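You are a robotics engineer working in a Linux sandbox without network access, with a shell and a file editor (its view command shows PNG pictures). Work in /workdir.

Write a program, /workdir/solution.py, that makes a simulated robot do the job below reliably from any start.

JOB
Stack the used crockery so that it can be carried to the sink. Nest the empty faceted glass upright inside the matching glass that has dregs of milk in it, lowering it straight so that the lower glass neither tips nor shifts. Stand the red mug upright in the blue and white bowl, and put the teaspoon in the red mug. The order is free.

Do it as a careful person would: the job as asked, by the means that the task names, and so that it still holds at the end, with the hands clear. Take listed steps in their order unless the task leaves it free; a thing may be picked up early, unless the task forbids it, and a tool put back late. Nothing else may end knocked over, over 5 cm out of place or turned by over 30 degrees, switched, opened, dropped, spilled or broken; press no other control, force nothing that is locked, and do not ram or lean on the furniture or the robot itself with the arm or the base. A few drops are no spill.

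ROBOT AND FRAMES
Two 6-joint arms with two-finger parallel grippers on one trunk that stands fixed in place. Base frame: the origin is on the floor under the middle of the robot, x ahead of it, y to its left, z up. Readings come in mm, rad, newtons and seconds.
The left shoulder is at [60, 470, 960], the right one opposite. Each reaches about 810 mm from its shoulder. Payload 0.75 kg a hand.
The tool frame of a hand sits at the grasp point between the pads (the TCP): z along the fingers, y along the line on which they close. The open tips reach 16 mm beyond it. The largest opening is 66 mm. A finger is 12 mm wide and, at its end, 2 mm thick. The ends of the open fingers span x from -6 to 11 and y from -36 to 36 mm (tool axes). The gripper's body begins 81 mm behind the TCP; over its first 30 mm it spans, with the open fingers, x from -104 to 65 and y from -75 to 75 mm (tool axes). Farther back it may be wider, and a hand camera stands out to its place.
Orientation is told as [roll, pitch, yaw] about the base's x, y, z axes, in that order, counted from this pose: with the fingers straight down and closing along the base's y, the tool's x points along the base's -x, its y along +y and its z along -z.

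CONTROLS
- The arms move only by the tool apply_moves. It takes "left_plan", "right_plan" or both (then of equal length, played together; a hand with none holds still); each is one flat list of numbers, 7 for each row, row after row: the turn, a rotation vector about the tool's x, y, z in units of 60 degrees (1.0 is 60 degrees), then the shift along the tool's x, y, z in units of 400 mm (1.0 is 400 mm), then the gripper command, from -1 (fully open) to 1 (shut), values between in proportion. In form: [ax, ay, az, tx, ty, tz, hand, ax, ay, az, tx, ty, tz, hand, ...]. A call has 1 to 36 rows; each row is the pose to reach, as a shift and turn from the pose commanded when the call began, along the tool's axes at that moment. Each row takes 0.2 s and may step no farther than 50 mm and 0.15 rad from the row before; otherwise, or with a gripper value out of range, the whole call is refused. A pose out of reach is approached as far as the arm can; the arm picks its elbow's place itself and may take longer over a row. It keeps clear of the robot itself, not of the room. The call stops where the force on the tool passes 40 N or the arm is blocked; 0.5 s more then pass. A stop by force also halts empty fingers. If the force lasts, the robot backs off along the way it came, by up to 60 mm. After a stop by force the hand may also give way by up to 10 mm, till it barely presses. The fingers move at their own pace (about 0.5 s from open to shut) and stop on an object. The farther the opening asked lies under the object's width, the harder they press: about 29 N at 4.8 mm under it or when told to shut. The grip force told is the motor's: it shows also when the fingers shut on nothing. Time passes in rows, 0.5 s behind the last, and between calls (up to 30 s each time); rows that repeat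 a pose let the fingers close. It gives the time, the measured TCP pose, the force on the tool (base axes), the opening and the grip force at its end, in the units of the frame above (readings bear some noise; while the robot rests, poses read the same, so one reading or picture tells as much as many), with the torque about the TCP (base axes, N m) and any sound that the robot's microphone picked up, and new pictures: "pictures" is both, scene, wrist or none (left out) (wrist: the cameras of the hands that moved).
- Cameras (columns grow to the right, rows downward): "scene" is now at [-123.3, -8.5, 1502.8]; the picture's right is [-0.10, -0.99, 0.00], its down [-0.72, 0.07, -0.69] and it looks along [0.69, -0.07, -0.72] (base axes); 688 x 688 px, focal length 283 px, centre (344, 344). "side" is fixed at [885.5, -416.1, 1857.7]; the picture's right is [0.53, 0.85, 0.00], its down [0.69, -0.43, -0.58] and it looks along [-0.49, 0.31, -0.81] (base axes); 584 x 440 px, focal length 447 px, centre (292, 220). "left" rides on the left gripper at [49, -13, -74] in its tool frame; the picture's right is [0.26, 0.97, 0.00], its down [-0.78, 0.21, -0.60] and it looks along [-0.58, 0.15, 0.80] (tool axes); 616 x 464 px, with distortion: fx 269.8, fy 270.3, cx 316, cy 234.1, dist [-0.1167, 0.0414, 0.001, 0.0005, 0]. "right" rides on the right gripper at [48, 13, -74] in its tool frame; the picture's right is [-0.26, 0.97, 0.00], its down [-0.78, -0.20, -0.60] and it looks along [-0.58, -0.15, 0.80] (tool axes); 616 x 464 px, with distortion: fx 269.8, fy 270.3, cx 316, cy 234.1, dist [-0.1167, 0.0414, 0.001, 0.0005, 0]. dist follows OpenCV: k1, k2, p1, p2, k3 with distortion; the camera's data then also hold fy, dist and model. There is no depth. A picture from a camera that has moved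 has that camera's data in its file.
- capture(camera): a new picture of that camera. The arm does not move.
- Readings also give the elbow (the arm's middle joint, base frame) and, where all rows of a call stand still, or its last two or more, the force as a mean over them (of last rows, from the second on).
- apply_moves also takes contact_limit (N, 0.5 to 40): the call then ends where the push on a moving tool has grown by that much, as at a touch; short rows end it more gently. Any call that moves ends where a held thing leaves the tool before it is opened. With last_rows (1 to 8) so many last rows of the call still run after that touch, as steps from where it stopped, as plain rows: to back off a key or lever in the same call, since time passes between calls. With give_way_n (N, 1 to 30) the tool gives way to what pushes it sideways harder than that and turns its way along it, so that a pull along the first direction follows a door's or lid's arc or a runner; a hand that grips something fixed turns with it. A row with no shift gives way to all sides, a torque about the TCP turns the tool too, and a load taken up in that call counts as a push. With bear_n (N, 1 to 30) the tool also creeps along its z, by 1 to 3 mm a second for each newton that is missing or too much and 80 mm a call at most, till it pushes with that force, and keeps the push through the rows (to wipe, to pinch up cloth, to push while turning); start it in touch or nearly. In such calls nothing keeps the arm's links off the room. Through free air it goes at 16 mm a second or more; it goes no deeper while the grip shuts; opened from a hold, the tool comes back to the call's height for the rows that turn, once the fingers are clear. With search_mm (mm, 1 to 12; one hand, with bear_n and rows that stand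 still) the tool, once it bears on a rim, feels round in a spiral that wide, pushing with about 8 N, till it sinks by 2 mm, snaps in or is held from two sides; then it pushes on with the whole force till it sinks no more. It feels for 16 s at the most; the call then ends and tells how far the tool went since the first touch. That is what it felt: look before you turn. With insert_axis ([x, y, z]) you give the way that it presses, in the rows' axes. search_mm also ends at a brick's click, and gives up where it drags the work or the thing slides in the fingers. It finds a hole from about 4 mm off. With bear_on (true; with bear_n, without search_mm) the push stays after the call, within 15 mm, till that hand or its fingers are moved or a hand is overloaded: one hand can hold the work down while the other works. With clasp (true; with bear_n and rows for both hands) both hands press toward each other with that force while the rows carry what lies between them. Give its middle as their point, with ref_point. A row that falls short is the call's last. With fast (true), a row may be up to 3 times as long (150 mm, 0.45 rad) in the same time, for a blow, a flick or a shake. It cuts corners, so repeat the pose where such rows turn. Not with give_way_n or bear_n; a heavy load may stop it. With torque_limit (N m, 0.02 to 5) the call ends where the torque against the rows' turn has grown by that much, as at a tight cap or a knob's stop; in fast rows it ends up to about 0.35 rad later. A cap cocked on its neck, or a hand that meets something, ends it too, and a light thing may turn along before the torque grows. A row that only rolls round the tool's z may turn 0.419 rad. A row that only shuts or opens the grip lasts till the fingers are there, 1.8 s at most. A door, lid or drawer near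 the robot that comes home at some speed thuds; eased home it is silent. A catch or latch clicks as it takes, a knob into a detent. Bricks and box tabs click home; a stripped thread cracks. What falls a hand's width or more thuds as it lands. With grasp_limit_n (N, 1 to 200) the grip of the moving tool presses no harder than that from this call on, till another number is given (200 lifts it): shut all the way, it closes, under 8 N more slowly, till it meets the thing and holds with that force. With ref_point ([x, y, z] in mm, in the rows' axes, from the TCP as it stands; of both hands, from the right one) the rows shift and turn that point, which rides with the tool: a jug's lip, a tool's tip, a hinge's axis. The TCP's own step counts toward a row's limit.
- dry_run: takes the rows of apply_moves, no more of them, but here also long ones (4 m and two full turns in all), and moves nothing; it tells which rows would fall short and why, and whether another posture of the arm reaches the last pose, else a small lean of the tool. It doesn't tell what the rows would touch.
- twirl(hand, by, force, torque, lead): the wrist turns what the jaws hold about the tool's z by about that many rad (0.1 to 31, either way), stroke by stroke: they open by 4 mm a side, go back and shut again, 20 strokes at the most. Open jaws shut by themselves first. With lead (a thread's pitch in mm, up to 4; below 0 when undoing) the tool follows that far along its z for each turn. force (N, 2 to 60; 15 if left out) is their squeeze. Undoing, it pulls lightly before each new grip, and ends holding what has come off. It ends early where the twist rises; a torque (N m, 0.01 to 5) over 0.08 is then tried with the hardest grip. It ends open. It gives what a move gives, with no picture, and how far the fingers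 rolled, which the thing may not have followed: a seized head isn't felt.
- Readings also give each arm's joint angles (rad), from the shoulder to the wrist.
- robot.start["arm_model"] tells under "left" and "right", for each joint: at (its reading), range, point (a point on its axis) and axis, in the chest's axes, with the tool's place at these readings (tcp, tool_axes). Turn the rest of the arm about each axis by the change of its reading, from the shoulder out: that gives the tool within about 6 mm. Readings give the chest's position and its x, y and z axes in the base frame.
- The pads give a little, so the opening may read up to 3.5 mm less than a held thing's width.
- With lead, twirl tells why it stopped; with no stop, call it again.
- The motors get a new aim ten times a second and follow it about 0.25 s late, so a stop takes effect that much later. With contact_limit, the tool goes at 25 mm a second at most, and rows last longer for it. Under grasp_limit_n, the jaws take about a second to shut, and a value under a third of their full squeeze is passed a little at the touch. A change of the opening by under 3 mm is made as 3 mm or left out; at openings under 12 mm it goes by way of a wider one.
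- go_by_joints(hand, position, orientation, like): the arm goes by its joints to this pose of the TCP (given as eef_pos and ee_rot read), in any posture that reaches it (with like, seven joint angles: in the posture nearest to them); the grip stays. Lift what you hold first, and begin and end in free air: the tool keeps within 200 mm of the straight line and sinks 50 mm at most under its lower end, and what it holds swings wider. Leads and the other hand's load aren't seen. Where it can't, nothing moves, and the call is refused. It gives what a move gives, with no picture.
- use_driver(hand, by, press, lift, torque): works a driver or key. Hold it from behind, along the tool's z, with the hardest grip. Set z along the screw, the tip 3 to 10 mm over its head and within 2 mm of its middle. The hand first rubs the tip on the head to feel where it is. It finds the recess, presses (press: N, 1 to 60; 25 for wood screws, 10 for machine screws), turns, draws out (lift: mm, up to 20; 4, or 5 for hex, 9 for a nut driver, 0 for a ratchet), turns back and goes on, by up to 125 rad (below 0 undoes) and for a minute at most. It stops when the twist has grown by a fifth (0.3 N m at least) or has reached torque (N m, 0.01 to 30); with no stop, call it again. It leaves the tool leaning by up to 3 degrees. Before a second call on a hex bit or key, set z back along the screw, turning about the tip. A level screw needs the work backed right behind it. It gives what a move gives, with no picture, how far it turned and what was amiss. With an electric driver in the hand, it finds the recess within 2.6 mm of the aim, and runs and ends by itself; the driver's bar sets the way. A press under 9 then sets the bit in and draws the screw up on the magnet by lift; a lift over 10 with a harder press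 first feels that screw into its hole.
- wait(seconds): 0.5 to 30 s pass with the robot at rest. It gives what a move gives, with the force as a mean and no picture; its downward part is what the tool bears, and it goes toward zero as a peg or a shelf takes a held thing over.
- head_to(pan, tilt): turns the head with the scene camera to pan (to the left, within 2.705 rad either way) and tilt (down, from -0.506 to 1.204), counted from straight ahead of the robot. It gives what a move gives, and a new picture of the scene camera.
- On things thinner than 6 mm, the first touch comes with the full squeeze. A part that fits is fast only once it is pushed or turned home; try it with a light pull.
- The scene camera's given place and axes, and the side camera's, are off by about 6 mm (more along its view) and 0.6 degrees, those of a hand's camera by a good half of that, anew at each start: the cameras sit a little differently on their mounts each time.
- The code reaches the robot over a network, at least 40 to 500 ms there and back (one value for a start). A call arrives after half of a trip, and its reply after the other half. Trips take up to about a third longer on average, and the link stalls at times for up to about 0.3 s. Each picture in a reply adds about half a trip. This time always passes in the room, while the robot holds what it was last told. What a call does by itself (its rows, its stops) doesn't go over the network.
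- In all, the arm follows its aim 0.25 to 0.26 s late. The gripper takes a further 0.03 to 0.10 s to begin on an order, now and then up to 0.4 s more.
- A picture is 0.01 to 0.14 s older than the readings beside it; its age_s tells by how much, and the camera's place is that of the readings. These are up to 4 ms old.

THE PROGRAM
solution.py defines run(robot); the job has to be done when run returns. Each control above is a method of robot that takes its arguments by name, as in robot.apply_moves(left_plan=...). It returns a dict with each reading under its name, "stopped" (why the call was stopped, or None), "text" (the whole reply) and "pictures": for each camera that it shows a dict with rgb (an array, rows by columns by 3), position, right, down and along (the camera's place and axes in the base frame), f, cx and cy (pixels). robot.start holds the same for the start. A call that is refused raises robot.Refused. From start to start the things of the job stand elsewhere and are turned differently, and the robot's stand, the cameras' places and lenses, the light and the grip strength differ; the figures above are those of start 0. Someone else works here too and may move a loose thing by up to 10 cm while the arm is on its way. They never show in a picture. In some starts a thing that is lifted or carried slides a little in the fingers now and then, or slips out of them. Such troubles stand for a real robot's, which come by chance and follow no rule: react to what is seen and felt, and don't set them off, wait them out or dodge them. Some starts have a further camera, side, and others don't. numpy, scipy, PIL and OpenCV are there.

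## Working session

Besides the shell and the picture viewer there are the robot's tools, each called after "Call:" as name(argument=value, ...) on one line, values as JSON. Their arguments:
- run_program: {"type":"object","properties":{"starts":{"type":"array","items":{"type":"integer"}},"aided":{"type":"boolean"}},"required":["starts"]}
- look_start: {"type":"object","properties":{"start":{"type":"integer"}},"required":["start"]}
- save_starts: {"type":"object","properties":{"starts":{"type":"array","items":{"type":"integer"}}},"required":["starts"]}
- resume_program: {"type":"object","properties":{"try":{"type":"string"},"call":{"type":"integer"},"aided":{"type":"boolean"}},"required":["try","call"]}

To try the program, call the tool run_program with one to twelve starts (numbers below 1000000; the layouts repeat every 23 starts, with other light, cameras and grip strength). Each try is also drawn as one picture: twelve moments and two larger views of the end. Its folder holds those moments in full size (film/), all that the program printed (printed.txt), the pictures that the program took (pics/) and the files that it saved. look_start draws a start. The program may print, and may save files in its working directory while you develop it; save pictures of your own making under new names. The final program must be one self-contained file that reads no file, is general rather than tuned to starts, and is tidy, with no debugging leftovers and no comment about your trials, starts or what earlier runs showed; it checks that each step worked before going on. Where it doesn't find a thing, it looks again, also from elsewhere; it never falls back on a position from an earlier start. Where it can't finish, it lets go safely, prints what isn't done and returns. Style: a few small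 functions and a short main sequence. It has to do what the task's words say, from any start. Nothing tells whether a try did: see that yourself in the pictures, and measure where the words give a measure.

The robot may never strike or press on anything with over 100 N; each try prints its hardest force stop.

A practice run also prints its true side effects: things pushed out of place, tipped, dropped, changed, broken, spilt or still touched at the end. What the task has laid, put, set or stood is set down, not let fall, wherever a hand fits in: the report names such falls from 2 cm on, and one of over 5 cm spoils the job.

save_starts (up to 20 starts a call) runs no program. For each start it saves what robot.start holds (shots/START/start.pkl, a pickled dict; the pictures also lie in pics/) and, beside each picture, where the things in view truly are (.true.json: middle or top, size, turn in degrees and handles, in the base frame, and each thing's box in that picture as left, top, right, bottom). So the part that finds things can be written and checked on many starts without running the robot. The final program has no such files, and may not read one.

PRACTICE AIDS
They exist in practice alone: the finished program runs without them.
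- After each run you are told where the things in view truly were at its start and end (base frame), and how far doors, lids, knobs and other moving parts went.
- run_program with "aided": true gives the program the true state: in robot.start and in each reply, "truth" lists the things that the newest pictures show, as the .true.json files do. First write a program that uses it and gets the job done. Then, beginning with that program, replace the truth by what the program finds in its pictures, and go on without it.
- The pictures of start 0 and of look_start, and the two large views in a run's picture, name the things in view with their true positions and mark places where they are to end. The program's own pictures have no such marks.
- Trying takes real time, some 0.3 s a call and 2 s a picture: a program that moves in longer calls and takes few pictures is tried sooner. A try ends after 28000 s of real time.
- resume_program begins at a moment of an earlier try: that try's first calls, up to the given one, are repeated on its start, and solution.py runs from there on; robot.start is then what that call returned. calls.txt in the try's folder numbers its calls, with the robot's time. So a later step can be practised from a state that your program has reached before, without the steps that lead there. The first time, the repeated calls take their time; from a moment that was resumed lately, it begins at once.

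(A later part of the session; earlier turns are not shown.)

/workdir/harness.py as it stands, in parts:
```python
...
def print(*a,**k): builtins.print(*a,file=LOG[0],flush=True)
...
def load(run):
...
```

Call:
run_program(starts=[91,92,96,1,7,15,100,101,102,103,104,105], aided=true)

```text
start 91: the program ran to its end; ended at 1416 s after 675 calls; force stops 0; side effects: none; picture: runs/022_start91/film.png
truly, at the start (base frame, mm): faceted glass middle [382.0, -254.0, 965.0], turned -117.0 degrees; faceted glass middle [408.0, -407.0, 965.0], turned 86.0 degrees; mug middle [461.0, -100.0, 967.0], turned 97.0 degrees; cereal bowl middle [399.0, 123.0, 954.0], turned -53.0 degrees; teaspoon middle [328.0, -109.0, 927.0], turned 102.0 degrees; cross-head screwdriver middle [550.0, -320.0, 934.0], turned 86.0 degrees; black test lead middle [584.0, 435.0, 923.0]; black probe middle [545.0, 278.0, 926.0], turned -90.0 degrees; red test lead middle [608.0, 395.0, 923.0]; red probe middle [570.0, 278.0, 926.0], turned -90.0 degrees; pliers middle [621.0, -302.0, 928.0], turned -81.0 degrees; spanner middle [575.0, -90.0, 924.0], turned -107.0 degrees
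truly, at the end (base frame, mm): faceted glass middle [408.0, -407.0, 993.0], turned -147.0 degrees; faceted glass middle [408.0, -407.0, 965.0], turned 86.0 degrees; mug middle [408.0, 132.0, 980.0], turned 51.0 degrees; cereal bowl middle [399.0, 123.0, 954.0], turned -52.0 degrees; teaspoon middle [327.0, -129.0, 927.0], turned 100.0 degrees; cross-head screwdriver middle [550.0, -320.0, 934.0], turned 86.0 degrees; black test lead middle [584.0, 435.0, 923.0]; black probe middle [545.0, 278.0, 926.0], turned -90.0 degrees; blanking cap middle [620.0, -530.0, 944.0], turned -90.0 degrees; red test lead middle [608.0, 395.0, 923.0]; gas union middle [620.0, -530.0, 935.0], turned -90.0 degrees; red probe middle [570.0, 278.0, 926.0], turned -90.0 degrees; hob screw middle [590.0, -660.0, 928.0], turned -90.0 degrees; pliers middle [621.0, -302.0, 928.0], turned -81.0 degrees
truly, parts that move: multimeter dial turns from -90 (shut) to 90 (open) degrees: 0 at the start, 0 to 0 on the way, 0 at the end; crockery door turns from 0 (shut) to 100 (open) degrees: 0 at the start, 0 to 0 on the way, 0 at the end; tool drawer slides from 0 (shut) to 420 (open) mm: 0 at the start, 0 to 0 on the way, 0 at the end
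c226 Trouble: the teaspoon does not come to rest where it should.
c291 Trouble: the teaspoon does not come to rest where it should.
c366 Trouble: the teaspoon does not come to rest where it should.
c449 Trouble: the teaspoon does not come to rest where it should.
c512 Trouble: the teaspoon does not come to rest where it should.
c590 Trouble: the teaspoon does not come to rest where it should.
c663 Trouble: the teaspoon does not come to rest where it should.
c663 Not done: the teaspoon is not in the red mug.

start 92: the program ran to its end; ended at 545 s after 264 calls; force stops 0; side effects: none; picture: runs/022_start92/film.png
truly, at the start (base frame, mm): faceted glass middle [527.0, -132.0, 965.0], turned 124.0 degrees; faceted glass middle [541.0, -402.0, 965.0], turned -56.0 degrees; mug middle [542.0, 7.0, 967.0], turned 81.0 degrees; cereal bowl middle [455.0, 228.0, 954.0], turned 135.0 degrees; teaspoon middle [418.0, 30.0, 927.0], turned 98.0 degrees; black probe middle [645.0, 377.0, 926.0], turned -90.0 degrees; red probe middle [670.0, 377.0, 926.0], turned -90.0 degrees; cross-head screwdriver middle [650.0, -220.0, 934.0], turned 86.0 degrees
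truly, at the end (base frame, mm): faceted glass middle [540.0, -403.0, 996.0], turned 93.0 degrees; faceted glass middle [540.0, -403.0, 965.0], turned -57.0 degrees; mug middle [458.0, 239.0, 980.0], turned 78.0 degrees; cereal bowl middle [454.0, 227.0, 954.0], turned 137.0 degrees; teaspoon middle [471.0, 219.0, 1003.0], turned 166.0 degrees; black probe middle [645.0, 377.0, 926.0], turned -90.0 degrees
truly, parts that move: multimeter dial turns from -90 (shut) to 90 (open) degrees: 0 at the start, 0 to 0 on the way, 0 at the end; tool drawer slides from 0 (shut) to 420 (open) mm: 0 at the start, 0 to 0 on the way, 0 at the end; pantry door turns from 0 (shut) to 100 (open) degrees: 0 at the start, 0 to 0 on the way, 0 at the end

start 96: the program ran to its end; ended at 319 s after 172 calls; force stops 0; side effects: none; picture: runs/022_start96/film.png
truly, at the start (base frame, mm): faceted glass middle [348.0, -135.0, 965.0], turned -56.0 degrees; faceted glass middle [443.0, -378.0, 965.0], turned 24.0 degrees; mug middle [399.0, 5.0, 967.0], turned -72.0 degrees; cereal bowl middle [403.0, 349.0, 954.0], turned 119.0 degrees; teaspoon middle [298.0, 128.0, 927.0], turned -99.0 degrees; black probe middle [545.0, 478.0, 926.0], turned -90.0 degrees; red probe middle [570.0, 478.0, 926.0], turned -90.0 degrees; hob screw middle [590.0, -460.0, 928.0], turned -90.0 degrees; hob screw middle [586.0, -550.0, 923.0], turned -87.0 degrees; hob screw middle [612.0, -518.0, 923.0], turned 47.0 degrees; plug fuse middle [619.0, 455.0, 923.0], turned -82.0 degrees; black test lead middle [584.0, 635.0, 923.0]; red test lead middle [608.0, 595.0, 923.0]; blanking cap middle [620.0, -330.0, 944.0], turned -90.0 degrees; gas union middle [620.0, -330.0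, 935.0], turned -90.0 degrees; insulating tape middle [600.0, -680.0, 929.0], turned -90.0 degrees
truly, at the end (base frame, mm): faceted glass middle [443.0, -377.0, 995.0], turned -101.0 degrees; faceted glass middle [443.0, -378.0, 965.0], turned 24.0 degrees; mug middle [415.0, 341.0, 980.0], turned -39.0 degrees; cereal bowl middle [405.0, 349.0, 954.0], turned 117.0 degrees; teaspoon middle [419.0, 354.0, 1003.0], turned -177.0 degrees; black probe middle [545.0, 478.0, 926.0], turned -90.0 degrees; red probe middle [570.0, 478.0, 926.0], turned -90.0 degrees; hob screw middle [590.0, -460.0, 928.0], turned -90.0 degrees; hob screw middle [586.0, -550.0, 923.0], turned -87.0 degrees; plug fuse middle [619.0, 455.0, 923.0], turned -82.0 degrees; hob screw middle [612.0, -518.0, 923.0], turned 47.0 degrees; black test lead middle [584.0, 635.0, 923.0]; red test lead middle [608.0, 595.0, 923.0]; blanking cap middle [620.0, -330.0, 944.0], turned -90.0 degrees; gas union middle [620.0, -330.0, 935.0], turned -90.0 degrees; spanner middle [595.0, 265.0, 923.0], turned -42.0 degrees
truly, parts that move: tool drawer slides from 0 (shut) to 420 (open) mm: 0 at the start, 0 to 0 on the way, 0 at the end

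start 1: the program ran to its end; ended at 370 s after 206 calls; force stops 0; side effects: none; picture: runs/022_start1/film.png
truly, at the start (base frame, mm): faceted glass middle [385.0, -42.0, 965.0], turned 0.0 degrees; faceted glass middle [464.0, -300.0, 965.0], turned -175.0 degrees; mug middle [415.0, 207.0, 967.0], turned -90.0 degrees; cereal bowl middle [304.0, 398.0, 954.0], turned 148.0 degrees; teaspoon middle [267.0, 196.0, 927.0], turned -129.0 degrees; hob screw middle [536.0, -500.0, 923.0], turned -87.0 degrees; hob screw middle [540.0, -410.0, 928.0], turned -90.0 degrees; hob screw middle [562.0, -468.0, 923.0], turned 47.0 degrees; insulating tape middle [550.0, -630.0, 929.0], turned -90.0 degrees; spanner middle [525.0, 160.0, 924.0], turned -107.0 degrees; blanking cap middle [570.0, -280.0, 944.0], turned -90.0 degrees; gas union middle [570.0, -280.0, 935.0], turned -90.0 degrees; spanner middle [545.0, 315.0, 923.0], turned -42.0 degrees; tool drawer middle [465.0, -431.0, 774.0], slid to 0.0 (shut 0.0, open 420.0); hob screw middle [654.0, -430.0, 932.0], turned -90.0 degrees; screw dish middle [670.0, -430.0, 933.0], turned -90.0 degrees
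truly, at the end (base frame, mm): faceted glass middle [464.0, -298.0, 993.0], turned -44.0 degrees; faceted glass middle [463.0, -298.0, 965.0], turned -173.0 degrees; mug middle [304.0, 385.0, 980.0], turned -89.0 degrees; cereal bowl middle [304.0, 398.0, 954.0], turned 148.0 degrees; teaspoon middle [318.0, 418.0, 1002.0], turned -135.0 degrees; black probe middle [495.0, 528.0, 926.0], turned -90.0 degrees; red probe middle [520.0, 528.0, 926.0], turned -90.0 degrees; hob screw middle [536.0, -500.0, 923.0], turned -87.0 degrees; hob screw middle [540.0, -410.0, 928.0], turned -90.0 degrees; hob screw middle [562.0, -468.0, 923.0], turned 47.0 degrees; plug fuse middle [569.0, 505.0, 923.0], turned -82.0 degrees; spanner middle [545.0, 315.0, 923.0], turned -42.0 degrees; insulating tape middle [550.0, -630.0, 929.0], turned -90.0 degrees; red test lead middle [558.0, 645.0, 923.0]; black test lead middle [534.0, 685.0, 923.0]; plug fuse middle [614.0, 530.0, 923.0], turned -82.0 degrees
truly, parts that move: tool drawer slides from 0 (shut) to 420 (open) mm: 0 at the start, 0 to 0 on the way, 0 at the end
c146 Trouble: the teaspoon is not between the fingers.

start 7: the program ran to its end; ended at 807 s after 402 calls; force stops 0; side effects: none; picture: runs/022_start7/film.png
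truly, at the start (base frame, mm): faceted glass middle [548.0, -246.0, 965.0], turned -18.0 degrees; faceted glass middle [448.0, -396.0, 965.0], turned -158.0 degrees; mug middle [567.0, 11.0, 967.0], turned 72.0 degrees; cereal bowl middle [475.0, 251.0, 954.0], turned -109.0 degrees; teaspoon middle [440.0, -92.0, 927.0], turned -110.0 degrees; black probe middle [645.0, 377.0, 926.0], turned -90.0 degrees; red probe middle [670.0, 377.0, 926.0], turned -90.0 degrees
truly, at the end (base frame, mm): faceted glass middle [448.0, -396.0, 997.0], turned -35.0 degrees; faceted glass middle [448.0, -396.0, 965.0], turned -158.0 degrees; mug middle [489.0, 256.0, 981.0], turned 36.0 degrees; cereal bowl middle [476.0, 250.0, 954.0], turned -107.0 degrees; teaspoon middle [489.0, 250.0, 1004.0], turned -137.0 degrees; black probe middle [645.0, 377.0, 926.0], turned -90.0 degrees
truly, parts that move: multimeter dial turns from -90 (shut) to 90 (open) degrees: 0 at the start, 0 to 0 on the way, 0 at the end; tool drawer slides from 0 (shut) to 420 (open) mm: 0 at the start, 0 to 0 on the way, 0 at the end; crockery door turns from 0 (shut) to 100 (open) degrees: 0 at the start, 0 to 0 on the way, 0 at the end
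c36 Trouble: the empty glass is no longer where it was.
c131 Trouble: the red mug is not between the fingers.
c260 Trouble: the teaspoon is not between the fingers.
c296 Trouble: the teaspoon is not between the fingers.

start 15: the program ran to its end; ended at 605 s after 334 calls; force stops 0; side effects: none; picture: runs/022_start15/film.png
truly, at the start (base frame, mm): faceted glass middle [516.0, -256.0, 965.0], turned 123.0 degrees; faceted glass middle [606.0, -401.0, 965.0], turned 119.0 degrees; mug middle [556.0, 6.0, 967.0], turned 103.0 degrees; cereal bowl middle [455.0, 296.0, 954.0], turned -22.0 degrees; teaspoon middle [438.0, 85.0, 927.0], turned 98.0 degrees; black probe middle [645.0, 377.0, 926.0], turned -90.0 degrees; red probe middle [670.0, 377.0, 926.0], turned -90.0 degrees
truly, at the end (base frame, mm): faceted glass middle [605.0, -401.0, 998.0], turned 109.0 degrees; faceted glass middle [604.0, -401.0, 965.0], turned 119.0 degrees; mug middle [460.0, 307.0, 980.0], turned 72.0 degrees; cereal bowl middle [456.0, 295.0, 954.0], turned -22.0 degrees; teaspoon middle [462.0, 272.0, 1002.0], turned 140.0 degrees; black probe middle [645.0, 377.0, 926.0], turned -90.0 degrees
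truly, parts that move: multimeter dial turns from -90 (shut) to 90 (open) degrees: 0 at the start, 0 to 0 on the way, 0 at the end; tool drawer slides from 0 (shut) to 420 (open) mm: 0 at the start, 0 to 0 on the way, 0 at the end
c37 Trouble: the empty glass is no longer where it was.
c230 Trouble: the teaspoon does not show in the hand.
c231 Trouble: the teaspoon is not between the fingers.

start 100: the program ran to its end; ended at 2977 s after 842 calls; force stops 0; side effects: mug tipped; mug was dropped, not set down; mug was let fall 10 cm into its place; picture: runs/022_start100/film.png
truly, at the start (base frame, mm): faceted glass middle [453.0, -233.0, 965.0], turned -76.0 degrees; faceted glass middle [468.0, -487.0, 965.0], turned -104.0 degrees; mug middle [410.0, -49.0, 967.0], turned -92.0 degrees; cereal bowl middle [406.0, 284.0, 954.0], turned 156.0 degrees; teaspoon middle [290.0, 63.0, 927.0], turned -82.0 degrees; black probe middle [545.0, 377.0, 926.0], turned -90.0 degrees; red probe middle [570.0, 377.0, 926.0], turned -90.0 degrees; black test lead middle [584.0, 535.0, 923.0]; red test lead middle [608.0, 495.0, 923.0]; plug fuse middle [619.0, 355.0, 923.0], turned -82.0 degrees; cross-head screwdriver middle [550.0, -220.0, 934.0], turned 86.0 degrees; plug fuse middle [664.0, 380.0, 923.0], turned -82.0 degrees; spanner middle [575.0, 10.0, 924.0], turned -107.0 degrees
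truly, at the end (base frame, mm): faceted glass middle [469.0, -485.0, 992.0], turned -134.0 degrees; faceted glass middle [469.0, -485.0, 965.0], turned -108.0 degrees; mug middle [308.0, 73.0, 31.0], turned -66.0 degrees; cereal bowl middle [406.0, 285.0, 954.0], turned 156.0 degrees; teaspoon middle [288.0, 63.0, 927.0], turned -82.0 degrees; black probe middle [545.0, 377.0, 926.0], turned -90.0 degrees; red probe middle [570.0, 377.0, 926.0], turned -90.0 degrees; black test lead middle [584.0, 535.0, 923.0]; blanking cap middle [620.0, -430.0, 944.0], turned -90.0 degrees; cross-head screwdriver middle [550.0, -220.0, 934.0], turned 86.0 degrees; red test lead middle [608.0, 495.0, 923.0]; gas union middle [620.0, -430.0, 935.0], turned -90.0 degrees; hob screw middle [586.0, -650.0, 923.0], turned -87.0 degrees; hob screw middle [612.0, -618.0, 923.0], turned 47.0 degrees
truly, parts that move: tool drawer slides from 0 (shut) to 420 (open) mm: 0 at the start, 0 to 0 on the way, 0 at the end; multimeter dial turns from -90 (shut) to 90 (open) degrees: 0 at the start, 0 to 0 on the way, 0 at the end
c28 Trouble: the empty glass is no longer where it was.
c111 Trouble: the red mug is not between the fingers.
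c173 Trouble: the red mug is nowhere to be seen.
c231 Trouble: the red mug is nowhere to be seen.
c289 Trouble: the red mug is nowhere to be seen.
c347 Trouble: the red mug is nowhere to be seen.
c405 Trouble: the red mug is nowhere to be seen.
c463 Trouble: the red mug is nowhere to be seen.
c463 Not done: the red mug is not in the bowl.
c517 Trouble: the red mug is nowhere to be seen.
c571 Trouble: the red mug is nowhere to be seen.
c625 Trouble: the red mug is nowhere to be seen.
c679 Trouble: the red mug is nowhere to be seen.
c733 Trouble: the red mug is nowhere to be seen.
c787 Trouble: the red mug is nowhere to be seen.
c841 Trouble: the red mug is nowhere to be seen.
c841 Not done: the teaspoon is not in the red mug.

start 101: the program ran to its end; ended at 378 s after 191 calls; force stops 0; side effects: none; picture: runs/022_start101/film.png
truly, at the start (base frame, mm): faceted glass middle [372.0, -105.0, 965.0], turned 6.0 degrees; faceted glass middle [521.0, -297.0, 965.0], turned -107.0 degrees; mug middle [490.0, 38.0, 967.0], turned 33.0 degrees; cereal bowl middle [398.0, 284.0, 954.0], turned 83.0 degrees; teaspoon middle [368.0, 77.0, 927.0], turned -91.0 degrees; black probe middle [595.0, 478.0, 926.0], turned -90.0 degrees; red probe middle [620.0, 478.0, 926.0], turned -90.0 degrees; hob screw middle [640.0, -460.0, 928.0], turned -90.0 degrees; hob screw middle [636.0, -550.0, 923.0], turned -87.0 degrees; hob screw middle [662.0, -518.0, 923.0], turned 47.0 degrees; plug fuse middle [669.0, 455.0, 923.0], turned -82.0 degrees; black test lead middle [634.0, 635.0, 923.0]; red test lead middle [658.0, 595.0, 923.0]; blanking cap middle [670.0, -330.0, 944.0], turned -90.0 degrees
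truly, at the end (base frame, mm): faceted glass middle [521.0, -297.0, 996.0], turned -59.0 degrees; faceted glass middle [521.0, -297.0, 965.0], turned -107.0 degrees; mug middle [400.0, 296.0, 980.0], turned 79.0 degrees; cereal bowl middle [397.0, 285.0, 954.0], turned 81.0 degrees; teaspoon middle [412.0, 296.0, 1004.0], turned -133.0 degrees; black probe middle [595.0, 478.0, 926.0], turned -90.0 degrees; red probe middle [620.0, 478.0, 926.0], turned -90.0 degrees; hob screw middle [640.0, -460.0, 928.0], turned -90.0 degrees; hob screw middle [636.0, -550.0, 923.0], turned -87.0 degrees
truly, parts that move: tool drawer slides from 0 (shut) to 420 (open) mm: 0 at the start, 0 to 0 on the way, 0 at the end
c27 Trouble: the empty glass is no longer where it was.

start 102: the program ran to its end; ended at 404 s after 179 calls; force stops 0; side effects: mug was dropped, not set down; mug was let fall 5 cm into its place; picture: runs/022_start102/film.png
truly, at the start (base frame, mm): faceted glass middle [432.0, -76.0, 965.0], turned 92.0 degrees; faceted glass middle [426.0, -353.0, 965.0], turned 7.0 degrees; mug middle [443.0, 41.0, 967.0], turned 176.0 degrees; cereal bowl middle [353.0, 344.0, 954.0], turned 173.0 degrees; teaspoon middle [310.0, 108.0, 927.0], turned 74.0 degrees; black probe middle [545.0, 478.0, 926.0], turned -90.0 degrees; red probe middle [570.0, 478.0, 926.0], turned -90.0 degrees; hob screw middle [590.0, -460.0, 928.0], turned -90.0 degrees; hob screw middle [586.0, -550.0, 923.0], turned -87.0 degrees; hob screw middle [612.0, -518.0, 923.0], turned 47.0 degrees; plug fuse middle [619.0, 455.0, 923.0], turned -82.0 degrees; black test lead middle [584.0, 635.0, 923.0]; red test lead middle [608.0, 595.0, 923.0];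 blanking cap middle [620.0, -330.0, 944.0], turned -90.0 degrees; gas union middle [620.0, -330.0, 935.0], turned -90.0 degrees; spanner middle [595.0, 265.0, 923.0], turned -42.0 degrees
truly, at the end (base frame, mm): faceted glass middle [426.0, -353.0, 998.0], turned 92.0 degrees; faceted glass middle [426.0, -353.0, 965.0], turned 7.0 degrees; mug middle [341.0, 349.0, 980.0], turned 155.0 degrees; cereal bowl middle [353.0, 343.0, 954.0], turned 172.0 degrees; teaspoon middle [355.0, 319.0, 1000.0], turned 91.0 degrees; black probe middle [545.0, 478.0, 926.0], turned -90.0 degrees; red probe middle [570.0, 478.0, 926.0], turned -90.0 degrees; hob screw middle [590.0, -460.0, 928.0], turned -90.0 degrees; hob screw middle [586.0, -550.0, 923.0], turned -87.0 degrees; hob screw middle [612.0, -518.0, 923.0], turned 47.0 degrees; black test lead middle [584.0, 635.0, 923.0]; red test lead middle [608.0, 595.0, 923.0]; blanking cap middle [620.0, -330.0, 944.0], turned -90.0 degrees; gas union middle [620.0, -330.0, 935.0], turned -90.0 degrees; insulating tape middle [600.0, -680.0, 929.0], turned -90.0 degrees; spanner middle [595.0, 265.0, 923.0], turned -42.0 degrees
truly, parts that move: tool drawer slides from 0 (shut) to 420 (open) mm: 0 at the start, 0 to 0 on the way, 0 at the end
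c98 Trouble: the red mug is not between the fingers.
c118 Trouble: the teaspoon is no longer where it was.

start 103: the program ran to its end; ended at 423 s after 205 calls; force stops 0; side effects: none; picture: runs/022_start103/film.png
truly, at the start (base frame, mm): faceted glass middle [357.0, -87.0, 965.0], turned 14.0 degrees; faceted glass middle [403.0, -429.0, 965.0], turned 76.0 degrees; mug middle [483.0, 105.0, 967.0], turned -2.0 degrees; cereal bowl middle [409.0, 363.0, 954.0], turned -127.0 degrees; teaspoon middle [375.0, 5.0, 927.0], turned 4.0 degrees; hob screw middle [640.0, -510.0, 928.0], turned -90.0 degrees; hob screw middle [636.0, -600.0, 923.0], turned -87.0 degrees; blanking cap middle [670.0, -380.0, 944.0], turned -90.0 degrees; hob screw middle [662.0, -568.0, 923.0], turned 47.0 degrees; gas union middle [670.0, -380.0, 935.0], turned -90.0 degrees; cross-head screwdriver middle [600.0, -170.0, 934.0], turned 86.0 degrees
truly, at the end (base frame, mm): faceted glass middle [403.0, -429.0, 999.0], turned -16.0 degrees; faceted glass middle [403.0, -429.0, 965.0], turned 76.0 degrees; mug middle [423.0, 364.0, 980.0], turned 2.0 degrees; cereal bowl middle [409.0, 363.0, 954.0], turned -127.0 degrees; teaspoon middle [414.0, 350.0, 1001.0], turned 130.0 degrees; black probe middle [595.0, 428.0, 926.0], turned -90.0 degrees; red probe middle [620.0, 428.0, 926.0], turned -90.0 degrees; hob screw middle [640.0, -510.0, 928.0], turned -90.0 degrees; black test lead middle [634.0, 585.0, 923.0]; red test lead middle [658.0, 545.0, 923.0]; hob screw middle [636.0, -600.0, 923.0], turned -87.0 degrees
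truly, parts that move: multimeter dial turns from -90 (shut) to 90 (open) degrees: 0 at the start, 0 to 0 on the way, 0 at the end; tool drawer slides from 0 (shut) to 420 (open) mm: 0 at the start, 0 to 0 on the way, 0 at the end; crockery door turns from 0 (shut) to 100 (open) degrees: 0 at the start, 0 to 0 on the way, 0 at the end
c26 Trouble: the empty glass is no longer where it was.
c38 Trouble: the empty glass is no longer where it was.

start 104: the program ran to its end; ended at 389 s after 208 calls; force stops 0; side effects: none; picture: runs/022_start104/film.png
truly, at the start (base frame, mm): faceted glass middle [362.0, -86.0, 965.0], turned -98.0 degrees; faceted glass middle [560.0, -287.0, 965.0], turned 111.0 degrees; mug middle [519.0, 68.0, 967.0], turned -87.0 degrees; cereal bowl middle [443.0, 338.0, 954.0], turned 159.0 degrees; teaspoon middle [375.0, 121.0, 927.0], turned -87.0 degrees; hob screw middle [636.0, -500.0, 923.0], turned -87.0 degrees; hob screw middle [640.0, -410.0, 928.0], turned -90.0 degrees; hob screw middle [662.0, -468.0, 923.0], turned 47.0 degrees; insulating tape middle [650.0, -630.0, 929.0], turned -90.0 degrees
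truly, at the end (base frame, mm): faceted glass middle [560.0, -287.0, 992.0], turned -68.0 degrees; faceted glass middle [560.0, -287.0, 965.0], turned 112.0 degrees; mug middle [447.0, 324.0, 981.0], turned -87.0 degrees; cereal bowl middle [446.0, 337.0, 954.0], turned 157.0 degrees; teaspoon middle [467.0, 343.0, 1006.0], turned -177.0 degrees; black probe middle [595.0, 528.0, 926.0], turned -90.0 degrees; red probe middle [620.0, 528.0, 926.0], turned -90.0 degrees; hob screw middle [636.0, -500.0, 923.0], turned -87.0 degrees; hob screw middle [640.0, -410.0, 928.0], turned -90.0 degrees; hob screw middle [662.0, -468.0, 923.0], turned 47.0 degrees
truly, parts that move: tool drawer slides from 0 (shut) to 420 (open) mm: 0 at the start, 0 to 0 on the way, 0 at the end
c28 Trouble: the empty glass is no longer where it was.

start 105: the program ran to its end; ended at 301 s after 174 calls; force stops 0; side effects: none; picture: runs/022_start105/film.png
truly, at the start (base frame, mm): faceted glass middle [465.0, -242.0, 965.0], turned 117.0 degrees; faceted glass middle [507.0, -401.0, 965.0], turned 5.0 degrees; mug middle [515.0, 120.0, 967.0], turned -90.0 degrees; cereal bowl middle [466.0, 351.0, 954.0], turned -45.0 degrees; teaspoon middle [370.0, 76.0, 927.0], turned 105.0 degrees; black probe middle [595.0, 478.0, 926.0], turned -90.0 degrees; red probe middle [620.0, 478.0, 926.0], turned -90.0 degrees; hob screw middle [640.0, -460.0, 928.0], turned -90.0 degrees; hob screw middle [636.0, -550.0, 923.0], turned -87.0 degrees; hob screw middle [662.0, -518.0, 923.0], turned 47.0 degrees; plug fuse middle [669.0, 455.0, 923.0], turned -82.0 degrees; black test lead middle [634.0, 635.0, 923.0]; red test lead middle [658.0, 595.0, 923.0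]; blanking cap middle [670.0, -330.0, 944.0], turned -90.0 degrees
truly, at the end (base frame, mm): faceted glass middle [506.0, -401.0, 997.0], turned 89.0 degrees; faceted glass middle [507.0, -401.0, 965.0], turned 6.0 degrees; mug middle [467.0, 339.0, 981.0], turned -90.0 degrees; cereal bowl middle [466.0, 351.0, 954.0], turned -45.0 degrees; teaspoon middle [467.0, 338.0, 1002.0], turned 89.0 degrees; black probe middle [595.0, 478.0, 926.0], turned -90.0 degrees; red probe middle [620.0, 478.0, 926.0], turned -90.0 degrees; hob screw middle [640.0, -460.0, 928.0], turned -90.0 degrees; hob screw middle [636.0, -550.0, 923.0], turned -87.0 degrees; hob screw middle [662.0, -518.0, 923.0], turned 47.0 degrees
truly, parts that move: tool drawer slides from 0 (shut) to 420 (open) mm: 0 at the start, 0 to 0 on the way, 0 at the end; crockery door turns from 0 (shut) to 100 (open) degrees: 0 at the start, 0 to 0 on the way, 0 at the end; multimeter dial turns from -90 (shut) to 90 (open) degrees: 0 at the start, 0 to 0 on the way, 0 at the end
```

```bash
cd /workdir && grep -n "" runs/022_start91/log.txt | sed -n '/IS_IN.*red mug True/,$p' | grep -E "PLAN|Trouble|HELD|lower|carried|located red|let go|settle|IS_IN" | sed 's/  */ /g' | cut -c1-230 | head -50
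```

```text
69: IS_IN v33 red mug True 0.93 [ 397.7 115.7 1029.6] yaw 52 tilt 3.5 [('facet', 408, -407, 993, 0), ('facet', 408, -407, 965, 0), ('mug', 408, 132, 980, 4), ('cerea', 399, 123, 954, 0), ('teasp', 328, -109, 927, 0)]
72: located red mug [ 398.2 115.2 1028.7] yaw 52 tilt 3.5 | err [ 2.1 -2. 1.2] true yaw 51.0 tilt 4
73: IS_IN v35 teaspoon False 1.0 [ 333.5 -113.5 920. ] yaw 100 tilt 0.0 False
83:PLAN t340 teaspoon right tilt -10 [ 0.8 0.2 1.7 0.2 1.1 -1.1] [ 2.1 0.5 -0.5 -4.2 0.2 3.3] [-0.2 -0.2 0.6] 32
86: located red mug [ 392.7 117.2 1027.1] yaw 52 tilt 3.0 | err [-3.3 -0. -0.4] true yaw 51.0 tilt 4
92: lower c210 left 7.6 gap 27.5 off [ 0.4 -0.9] 29:30.9/7 .. 10:10.8/6 7:8.1/7 4:7.4/15 1:7.4/20 -2:7.6/22 6:7.6/4
93: v47 c213 HELD teaspoon: a=1.00 [ 324.6 -109.1 932.5] yaw 102 tilt 0.2 hold [-25. -0.3 21.5] chg [ 1. -0.3 -0.2 0. -0. 0. ] | err [-2.4 -0.1 0.5] true yaw 101.0 tilt 2
95: carried c215 t409 lowest 143 off [-2.6 0.9] [ 1.1 0.5 0.9 -0.6 0.6 -2.5]
96: v48 c216 HELD teaspoon: a=0.99 [ 397.3 127.4 1134. ] yaw -133 tilt 79.6 hold [-25.3 -0. 21.5] chg [-0.3 0.3 0.1 0. -0. 0. ] | err [-2.7 5.4 5. ] true yaw -132.0 tilt 82
98: lower c226 left 65.8 gap 6.8 off [-0.7 -1.4] 121:98.7/6 .. 105:82.6/4 97:75.8/4 89:67.6/2 81:64.4/2 73:61.7/1 83:65.8/-7
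99:Trouble: the teaspoon does not come to rest where it should.
100: carried c227 t429 lowest 150 off [ 1.9 -1.4] [ 0.8 0.2 1.3 0.2 1.6 -1. ]
101: lower c232 left 0.2 gap 6.8 off [-0.5 -0.5] 4:6.4/7 .. 1:3.2/5 -2:0.2/6
102: let go 6.8 [ 324.1 -107.6 923.2] yaw 102 tilt 0.2
105: located red mug [ 397.2 115.8 1028.3] yaw 52 tilt 3.8 | err [ 1.2 -1.4 0.8] true yaw 51.0 tilt 4
106: IS_IN v50 teaspoon False 1.0 [ 324.6 -107.1 920. ] yaw 102 tilt 0.0 False
110:PLAN t470 teaspoon right tilt -10 [ 0.8 0.2 1.7 0.2 1.1 -1.1] [ 2.1 0.4 -0.5 -4.3 0.1 3.4] [-0.4 -0.1 1. ] 45
113: located red mug [ 393.4 117.9 1027. ] yaw 52 tilt 3.9 | err [-2.6 0.6 -0.5] true yaw 51.0 tilt 4
119: lower c270 left 7.6 gap 27.5 off [-0.6 0.3] 31:32.2/6 .. 10:12.2/5 7:9.1/6 4:7.7/14 1:7.6/17 -2:7.5/22 6:7.6/7
120: v59 c273 HELD teaspoon: a=1.00 [ 324.2 -111. 932.4] yaw 102 tilt 0.4 hold [-25. -0.3 21.5] chg [ 1. -0.3 -0.2 0. -0. 0. ] | err [-2.8 0. 0.4] true yaw 102.0 tilt 5
122: carried c275 t536 lowest 146 off [-4.2 2. ] [ 1.1 0.5 0.9 -0.5 0.7 -2.6]
123: v60 c276 HELD teaspoon: a=1.00 [ 397.3 131.1 1143.4] yaw -134 tilt 79.6 hold [-18.1 -0.3 20.3] chg [ 6.9 -0. -1.2 0. -0. 0. ] | err [-4.7 4.1 5.4] true yaw -131.0 tilt 84
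125: lower c291 left 37.9 gap 6.5 off [-1.8 -5.5] 120:99.5/5 .. 64:58.1/0 56:52.9/4 48:47.0/3 40:43.5/4 32:40.2/6 41:37.9/-3
126:Trouble: the teaspoon does not come to rest where it should.
127: carried c292 t563 lowest 150 off [-0.1 -2.4] [ 0.8 0.2 1.3 0.2 1.6 -1. ]
128: lower c297 left 0.7 gap 6.5 off [0.6 0.3] 4:4.9/6 .. 1:3.5/7 -2:0.7/6
129: let go 6.5 [ 324.8 -109.2 923.7] yaw 102 tilt 0.1
132: located red mug [ 397.2 115.8 1028.7] yaw 52 tilt 3.7 | err [ 1.2 -1.4 1.2] true yaw 51.0 tilt 4
133: IS_IN v62 teaspoon False 1.0 [ 324.1 -109.6 920. ] yaw 102 tilt 0.0 False
142:PLAN t629 teaspoon right tilt -10 [ 0.8 0.2 1.7 0.2 1.1 -1.1] [ 2.1 0.4 -0.4 -4.3 0.1 3.4] [-0.4 -0.1 0.8] 57
145: located red mug [ 393.4 117.9 1027.1] yaw 52 tilt 3.4 | err [-2.6 0.6 -0.4] true yaw 51.0 tilt 4
151: lower c344 left 7.5 gap 28.4 off [1.4 1.2] 29:29.7/6 .. 10:10.2/6 7:8.0/6 4:7.6/16 1:7.4/19 -2:7.7/22 6:7.5/1
152: v73 c347 HELD teaspoon: a=1.00 [ 325.7 -109.4 934.7] yaw 102 tilt 0.4 hold [-26.3 -0.7 21.6] chg [-0.3 -0.7 0.1 0. -0. 0. ] | err [-2.3 1.6 0.7] true yaw 101.0 tilt 1
154: carried c349 t698 lowest 144 off [-2.7 0.4] [ 1.1 0.5 0.9 -0.5 0.6 -2.5]
155: v74 c350 HELD teaspoon: a=1.00 [ 398.8 127.9 1139.7] yaw -134 tilt 79.6 hold [-21.4 -0. 20.7] chg [ 4.9 0.7 -0.9 0. -0. 0. ] | err [-3.2 4.9 6.7] true yaw -132.0 tilt 83
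157: lower c366 left 37.1 gap 6.5 off [-3.1 -3.6] 119:98.5/4 .. 63:55.0/3 55:47.8/2 47:45.7/3 39:39.8/4 31:39.6/5 38:37.1/-3
158:Trouble: the teaspoon does not come to rest where it should.
159: carried c367 t726 lowest 148 off [3.6 0.3] [ 0.8 0.2 1.3 0.2 1.6 -1. ]
160: lower c372 left -1.9 gap 6.5 off [ 0.3 -0.8] 4:5.6/6 .. 1:2.7/7 -2:-1.9/2
161: let go 6.5 [ 324.1 -112.2 921.2] yaw 101 tilt 0.2
164: located red mug [ 396.9 116.1 1028.4] yaw 52 tilt 3.9 | err [ 0.8 -1.2 0.9] true yaw 51.0 tilt 4
165: IS_IN v76 teaspoon False 1.0 [ 323.7 -111.4 920. ] yaw 102 tilt 0.0 False
189:PLAN t833 teaspoon right tilt -10 [ 0.8 0.2 1.7 0.2 1.1 -1.1] [ 2.1 0.3 -0.4 -4.3 0.1 3.4] [-0.4 0.1 1. ] 79
192: located red mug [ 393.3 117.3 1027.1] yaw 52 tilt 3.7 | err [-2.7 0.1 -0.4] true yaw 51.0 tilt 4
198: lower c431 left 7.5 gap 27.5 off [-0.7 0.2] 28:30.7/7 .. 9:10.1/7 6:8.3/6 3:7.6/13 -0:7.6/18 -3:7.6/23 5:7.5/1
199: v92 c434 HELD teaspoon: a=1.00 [ 323.6 -118.1 933. ] yaw 101 tilt 0.4 hold [-23.7 -0.3 21.2] chg [ 2.3 -0.3 -0.4 0. -0. 0. ] | err [-2.4 -0.1 0. ] true yaw 100.0 tilt 2
201: carried c436 t901 lowest 148 off [-3.5 1.1] [ 1.1 0.5 0.9 -0.6 0.6 -2.5]
202: v93 c437 HELD teaspoon: a=1.00 [ 396.4 127.8 1137.3] yaw -134 tilt 79.8 hold [-25.3 -0. 21.5] chg [-1.6 0.3 0.3 0. -0. 0. ] | err [-1.6 5.8 5.3] true yaw -135.0 tilt 80
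204: lower c449 left 50.8 gap 6.8 off [ 0.6 -2.3] 119:100.8/5 .. 87:69.1/3 79:63.1/2 71:54.4/2 63:52.7/0 55:50.0/2 67:50.8/-6
205:Trouble: the teaspoon does not come to rest where it should.
```

```bash
cd /workdir && for s in 100 102; do echo == $s; sed -n '/PLAN.*red mug/,$p' runs/022_start$s/log.txt | grep -E "PLAN|Trouble|HELD|lower|carried|STOP|SOUND|let go|settle" | sed 's/  */ /g' | cut -c1-230 | head -10; done
```

```text
== 100
PLAN t182 red mug left tilt 30 [-1. 0.5 1.1 -0.2 1.1 -2.8] [-0.5 -0.3 0.7 0.8 -1.5 0.2] [-1. 0.8 0.8] 11
 settle c102 off [-0.7 -0.4 -6.7 0.2 0.5 -0.2]
 lower c107 left 0.7 gap 27.9 off [0.4 0.1] 27:18.3/8 .. 22:8.8/7 19:3.8/1 16:3.4/7 13:0.7/6
 v28 c110 HELD red mug: a=1.00 [ 406.1 -26.3 1029.4] yaw -85 tilt 3.0 hold [ 6.4 -34.9 -12. ] chg [-2.6 3.4 -5. 3.7 2.1 -0.6] | err [-2.6 -1.3 0.9] true yaw -86.0 tilt 2
 STOP 111 stopped in row 28 (left hand): the held thing left the tool; the commanded pose is now the measured one
 SOUND 111 heard: thud, thud
Trouble: the red mug is not between the fingers.
 let go 0.0 None
Trouble: the red mug is nowhere to be seen.
Trouble: the red mug is nowhere to be seen.
== 102
PLAN t169 red mug left tilt 20 [-0.9 0.6 1. 0.3 1.3 2.6] [ 1.9 -0.7 1.6 -3.9 -1.3 -1.8] [-0.7 0.3 -1.8] 11
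 lower c92 left 1.0 gap 28.0 off [-0.3 -0.4] 50:24.5/8 .. 41:15.3/9 37:13.3/6 34:10.8/7 31:9.4/7 28:3.3/6 25:1.0/7
 v21 c95 HELD red mug: a=1.00 [ 463. 43.8 1021.3] yaw 179 tilt 1.7 hold [ 6.1 35.6 -9.3] chg [-1.4 -2.7 -0.9 1.1 1.9 0.5] | err [2. 2.1 0.8] true yaw 176.0 tilt 1
 carried c96 t214 lowest 110 off [-0.4 -2.8] [-0.6 -0.3 1.7 0.4 1.6 1.9]
 v22 c97 HELD red mug: a=0.53 [ 359.8 350.5 1131.4] yaw -124 tilt 6.0 hold [ 10.9 33.6 -14.4] chg [ 4.8 -1.9 -5. -6. 1.2 1.7] | err [-8.2 7.1 91.9] true yaw 153.0 tilt 30
 STOP 98 stopped in row 1 (left hand): the held thing left the tool; the commanded pose is now the measured one
Trouble: the red mug is not between the fingers.
 let go 0.0 None
PLAN t258 teaspoon left tilt -25 [-1.2 0.7 1. 0.4 1.8 -2.4] [ 1.9 -0.3 0.4 -3.9 -0.5 -1.9] [-0.9 0.5 0.7] 34
Trouble: the teaspoon is no longer where it was.
```

```bash
cd /workdir && cat > t71.py <<'E'
import sys
from harness import *
from core import *
V=load(sys.argv[1])
np.set_printoptions(precision=3)
for m in V.moves:
    if int(sys.argv[2])<=m[0]<=int(sys.argv[3]) and m[1]=='apply_moves':
        r=m[3]
        side='left' if 'left_plan' in m[2] else 'right'
        print(m[0],r.get(side+'_eef_pos'),r.get(side+'_contact_force'),r.get(side+'_joint angles'),r.get(side+'_elbow'),r.get('stopped'))
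E
python t71.py 022_start91 215 226; python t71.py 022_start91 275 291; ls runs/022_start91/film | head -20; sed -n 214,228p runs/022_start91/calls.txt | cut -c1-250
```

```text
215 [402.8, 109.2, 1162.0] [11.2, 27.0, 6.5] [1.129, 0.513, 0.0, 0.908, -0.557, 0.635, -2.536] [145.0, -290.0, 1192.1] None
217 [406.2, 108.8, 1139.9] [11.2, 24.9, 5.5] [1.126, 0.51, 0.0, 0.984, -0.623, 0.574, -2.457] [145.1, -291.0, 1193.0] None
218 [406.4, 107.7, 1141.4] [10.7, 27.4, 7.4] [1.124, 0.504, 0.0, 0.995, -0.627, 0.565, -2.447] [145.0, -292.1, 1194.0] None
219 [407.6, 106.2, 1135.4] [10.3, 26.3, 5.7] [1.121, 0.499, 0.0, 1.025, -0.646, 0.543, -2.424] [144.9, -294.0, 1195.0] None
220 [408.3, 104.9, 1127.4] [11.7, 24.6, 4.0] [1.122, 0.497, 0.0, 1.052, -0.696, 0.532, -2.365] [144.9, -294.0, 1195.0] None
221 [407.3, 104.5, 1119.1] [10.7, 24.9, 3.7] [1.124, 0.494, 0.0, 1.086, -0.733, 0.51, -2.323] [144.0, -294.2, 1196.1] None
222 [407.3, 104.5, 1112.3] [9.5, 23.8, 3.9] [1.124, 0.494, 0.0, 1.11, -0.766, 0.49, -2.286] [143.9, -295.1, 1196.0] None
223 [407.2, 104.1, 1104.1] [9.6, 22.8, 2.4] [1.124, 0.492, 0.0, 1.14, -0.805, 0.469, -2.241] [143.9, -295.1, 1196.0] None
224 [406.9, 104.4, 1100.9] [7.5, 17.9, 2.4] [1.124, 0.492, 0.0, 1.155, -0.84, 0.452, -2.204] [143.9, -295.1, 1196.0] None
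225 [407.0, 104.5, 1098.2] [5.5, 10.2, 0.9] [1.124, 0.492, 0.0, 1.169, -0.869, 0.44, -2.171] [143.9, -295.1, 1196.0] None
226 [406.5, 104.6, 1102.3] [-2.3, -6.4, -6.6] [1.124, 0.492, 0.0, 1.15, -0.82, 0.457, -2.222] [143.9, -295.1, 1196.0] None
275 [402.2, 111.9, 1164.4] [11.7, 28.6, 7.6] [1.131, 0.529, 0.0, 0.871, -0.541, 0.653, -2.555] [146.1, -287.0, 1188.9] None
277 [407.0, 109.6, 1130.6] [12.0, 27.3, 5.6] [1.122, 0.511, 0.0, 1.012, -0.635, 0.548, -2.438] [146.1, -290.9, 1192.1] None
278 [406.2, 107.0, 1132.4] [11.8, 25.6, 4.2] [1.124, 0.497, 0.0, 1.038, -0.674, 0.534, -2.4] [144.0, -294.1, 1195.1] None
279 [405.5, 106.5, 1128.7] [9.8, 24.4, 5.4] [1.124, 0.494, 0.0, 1.059, -0.695, 0.517, -2.374] [144.0, -295.0, 1196.0] None
280 [406.8, 105.2, 1123.7] [8.9, 20.5, 3.7] [1.126, 0.492, 0.0, 1.075, -0.723, 0.515, -2.335] [144.0, -295.0, 1196.0] None
281 [406.5, 105.0, 1116.0] [7.9, 20.7, 4.6] [1.126, 0.492, 0.0, 1.101, -0.75, 0.496, -2.304] [144.0, -295.0, 1196.0] None
282 [406.7, 105.2, 1110.9] [6.3, 17.3, 4.3] [1.126, 0.492, 0.0, 1.122, -0.785, 0.476, -2.265] [144.0, -295.0, 1196.0] None
283 [406.7, 105.0, 1104.7] [6.6, 16.1, 4.4] [1.124, 0.492, 0.0, 1.145, -0.819, 0.457, -2.229] [144.0, -295.0, 1196.0] None
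284 [407.2, 104.2, 1098.2] [6.0, 15.0, 3.3] [1.122, 0.492, 0.0, 1.168, -0.852, 0.442, -2.19] [144.0, -295.0, 1196.0] None
285 [407.3, 103.8, 1094.0] [3.1, 7.4, 0.1] [1.122, 0.492, 0.0, 1.183, -0.885, 0.428, -2.154] [144.0, -295.0, 1196.0] None
286 [407.9, 102.0, 1087.1] [3.3, 5.2, 0.5] [1.122, 0.492, 0.0, 1.206, -0.939, 0.419, -2.098] [144.0, -295.0, 1196.0] None
287 [408.2, 101.2, 1081.9] [3.8, 9.7, 4.0] [1.122, 0.492, 0.0, 1.227, -0.984, 0.408, -2.047] [144.0, -295.0, 1196.0] None
288 [407.5, 100.9, 1076.0] [3.1, 8.9, 3.3] [1.122, 0.492, 0.0, 1.248, -1.031, 0.394, -1.997] [144.0, -295.0, 1196.0] None
289 [407.7, 100.4, 1072.5] [-2.1, -3.6, 3.9] [1.122, 0.492, 0.0, 1.264, -1.084, 0.384, -1.937] [144.0, -295.0, 1196.0] None
290 [408.2, 99.4, 1069.1] [0.7, 2.1, 5.9] [1.122, 0.492, 0.0, 1.278, -1.136, 0.379, -1.881] [144.0, -295.0, 1196.0] None
291 [407.0, 99.4, 1067.0] [-5.7, -13.7, -2.9] [1.122, 0.492, 0.0, 1.274, -1.08, 0.382, -1.939] [144.0, -295.0, 1196.0] None
00_0s.png
01_52s.png
02_92s.png
03_158s.png
04_237s.png
05_368s.png
06_510s.png
07_718s.png
08_822s.png
09_1017s.png
10_1175s.png
11_1416s.png
214 406.7 s apply_moves
215 408.7 s apply_moves
216 408.8 s capture
217 410.9 s apply_moves
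218 412.0 s apply_moves
219 413.6 s apply_moves
220 414.8 s apply_moves
221 415.9 s apply_moves
222 417.1 s apply_moves
223 418.3 s apply_moves
224 419.4 s apply_moves
225 420.7 s apply_moves
226 421.4 s apply_moves
227 429.0 s apply_moves
228 432.4 s apply_moves
```

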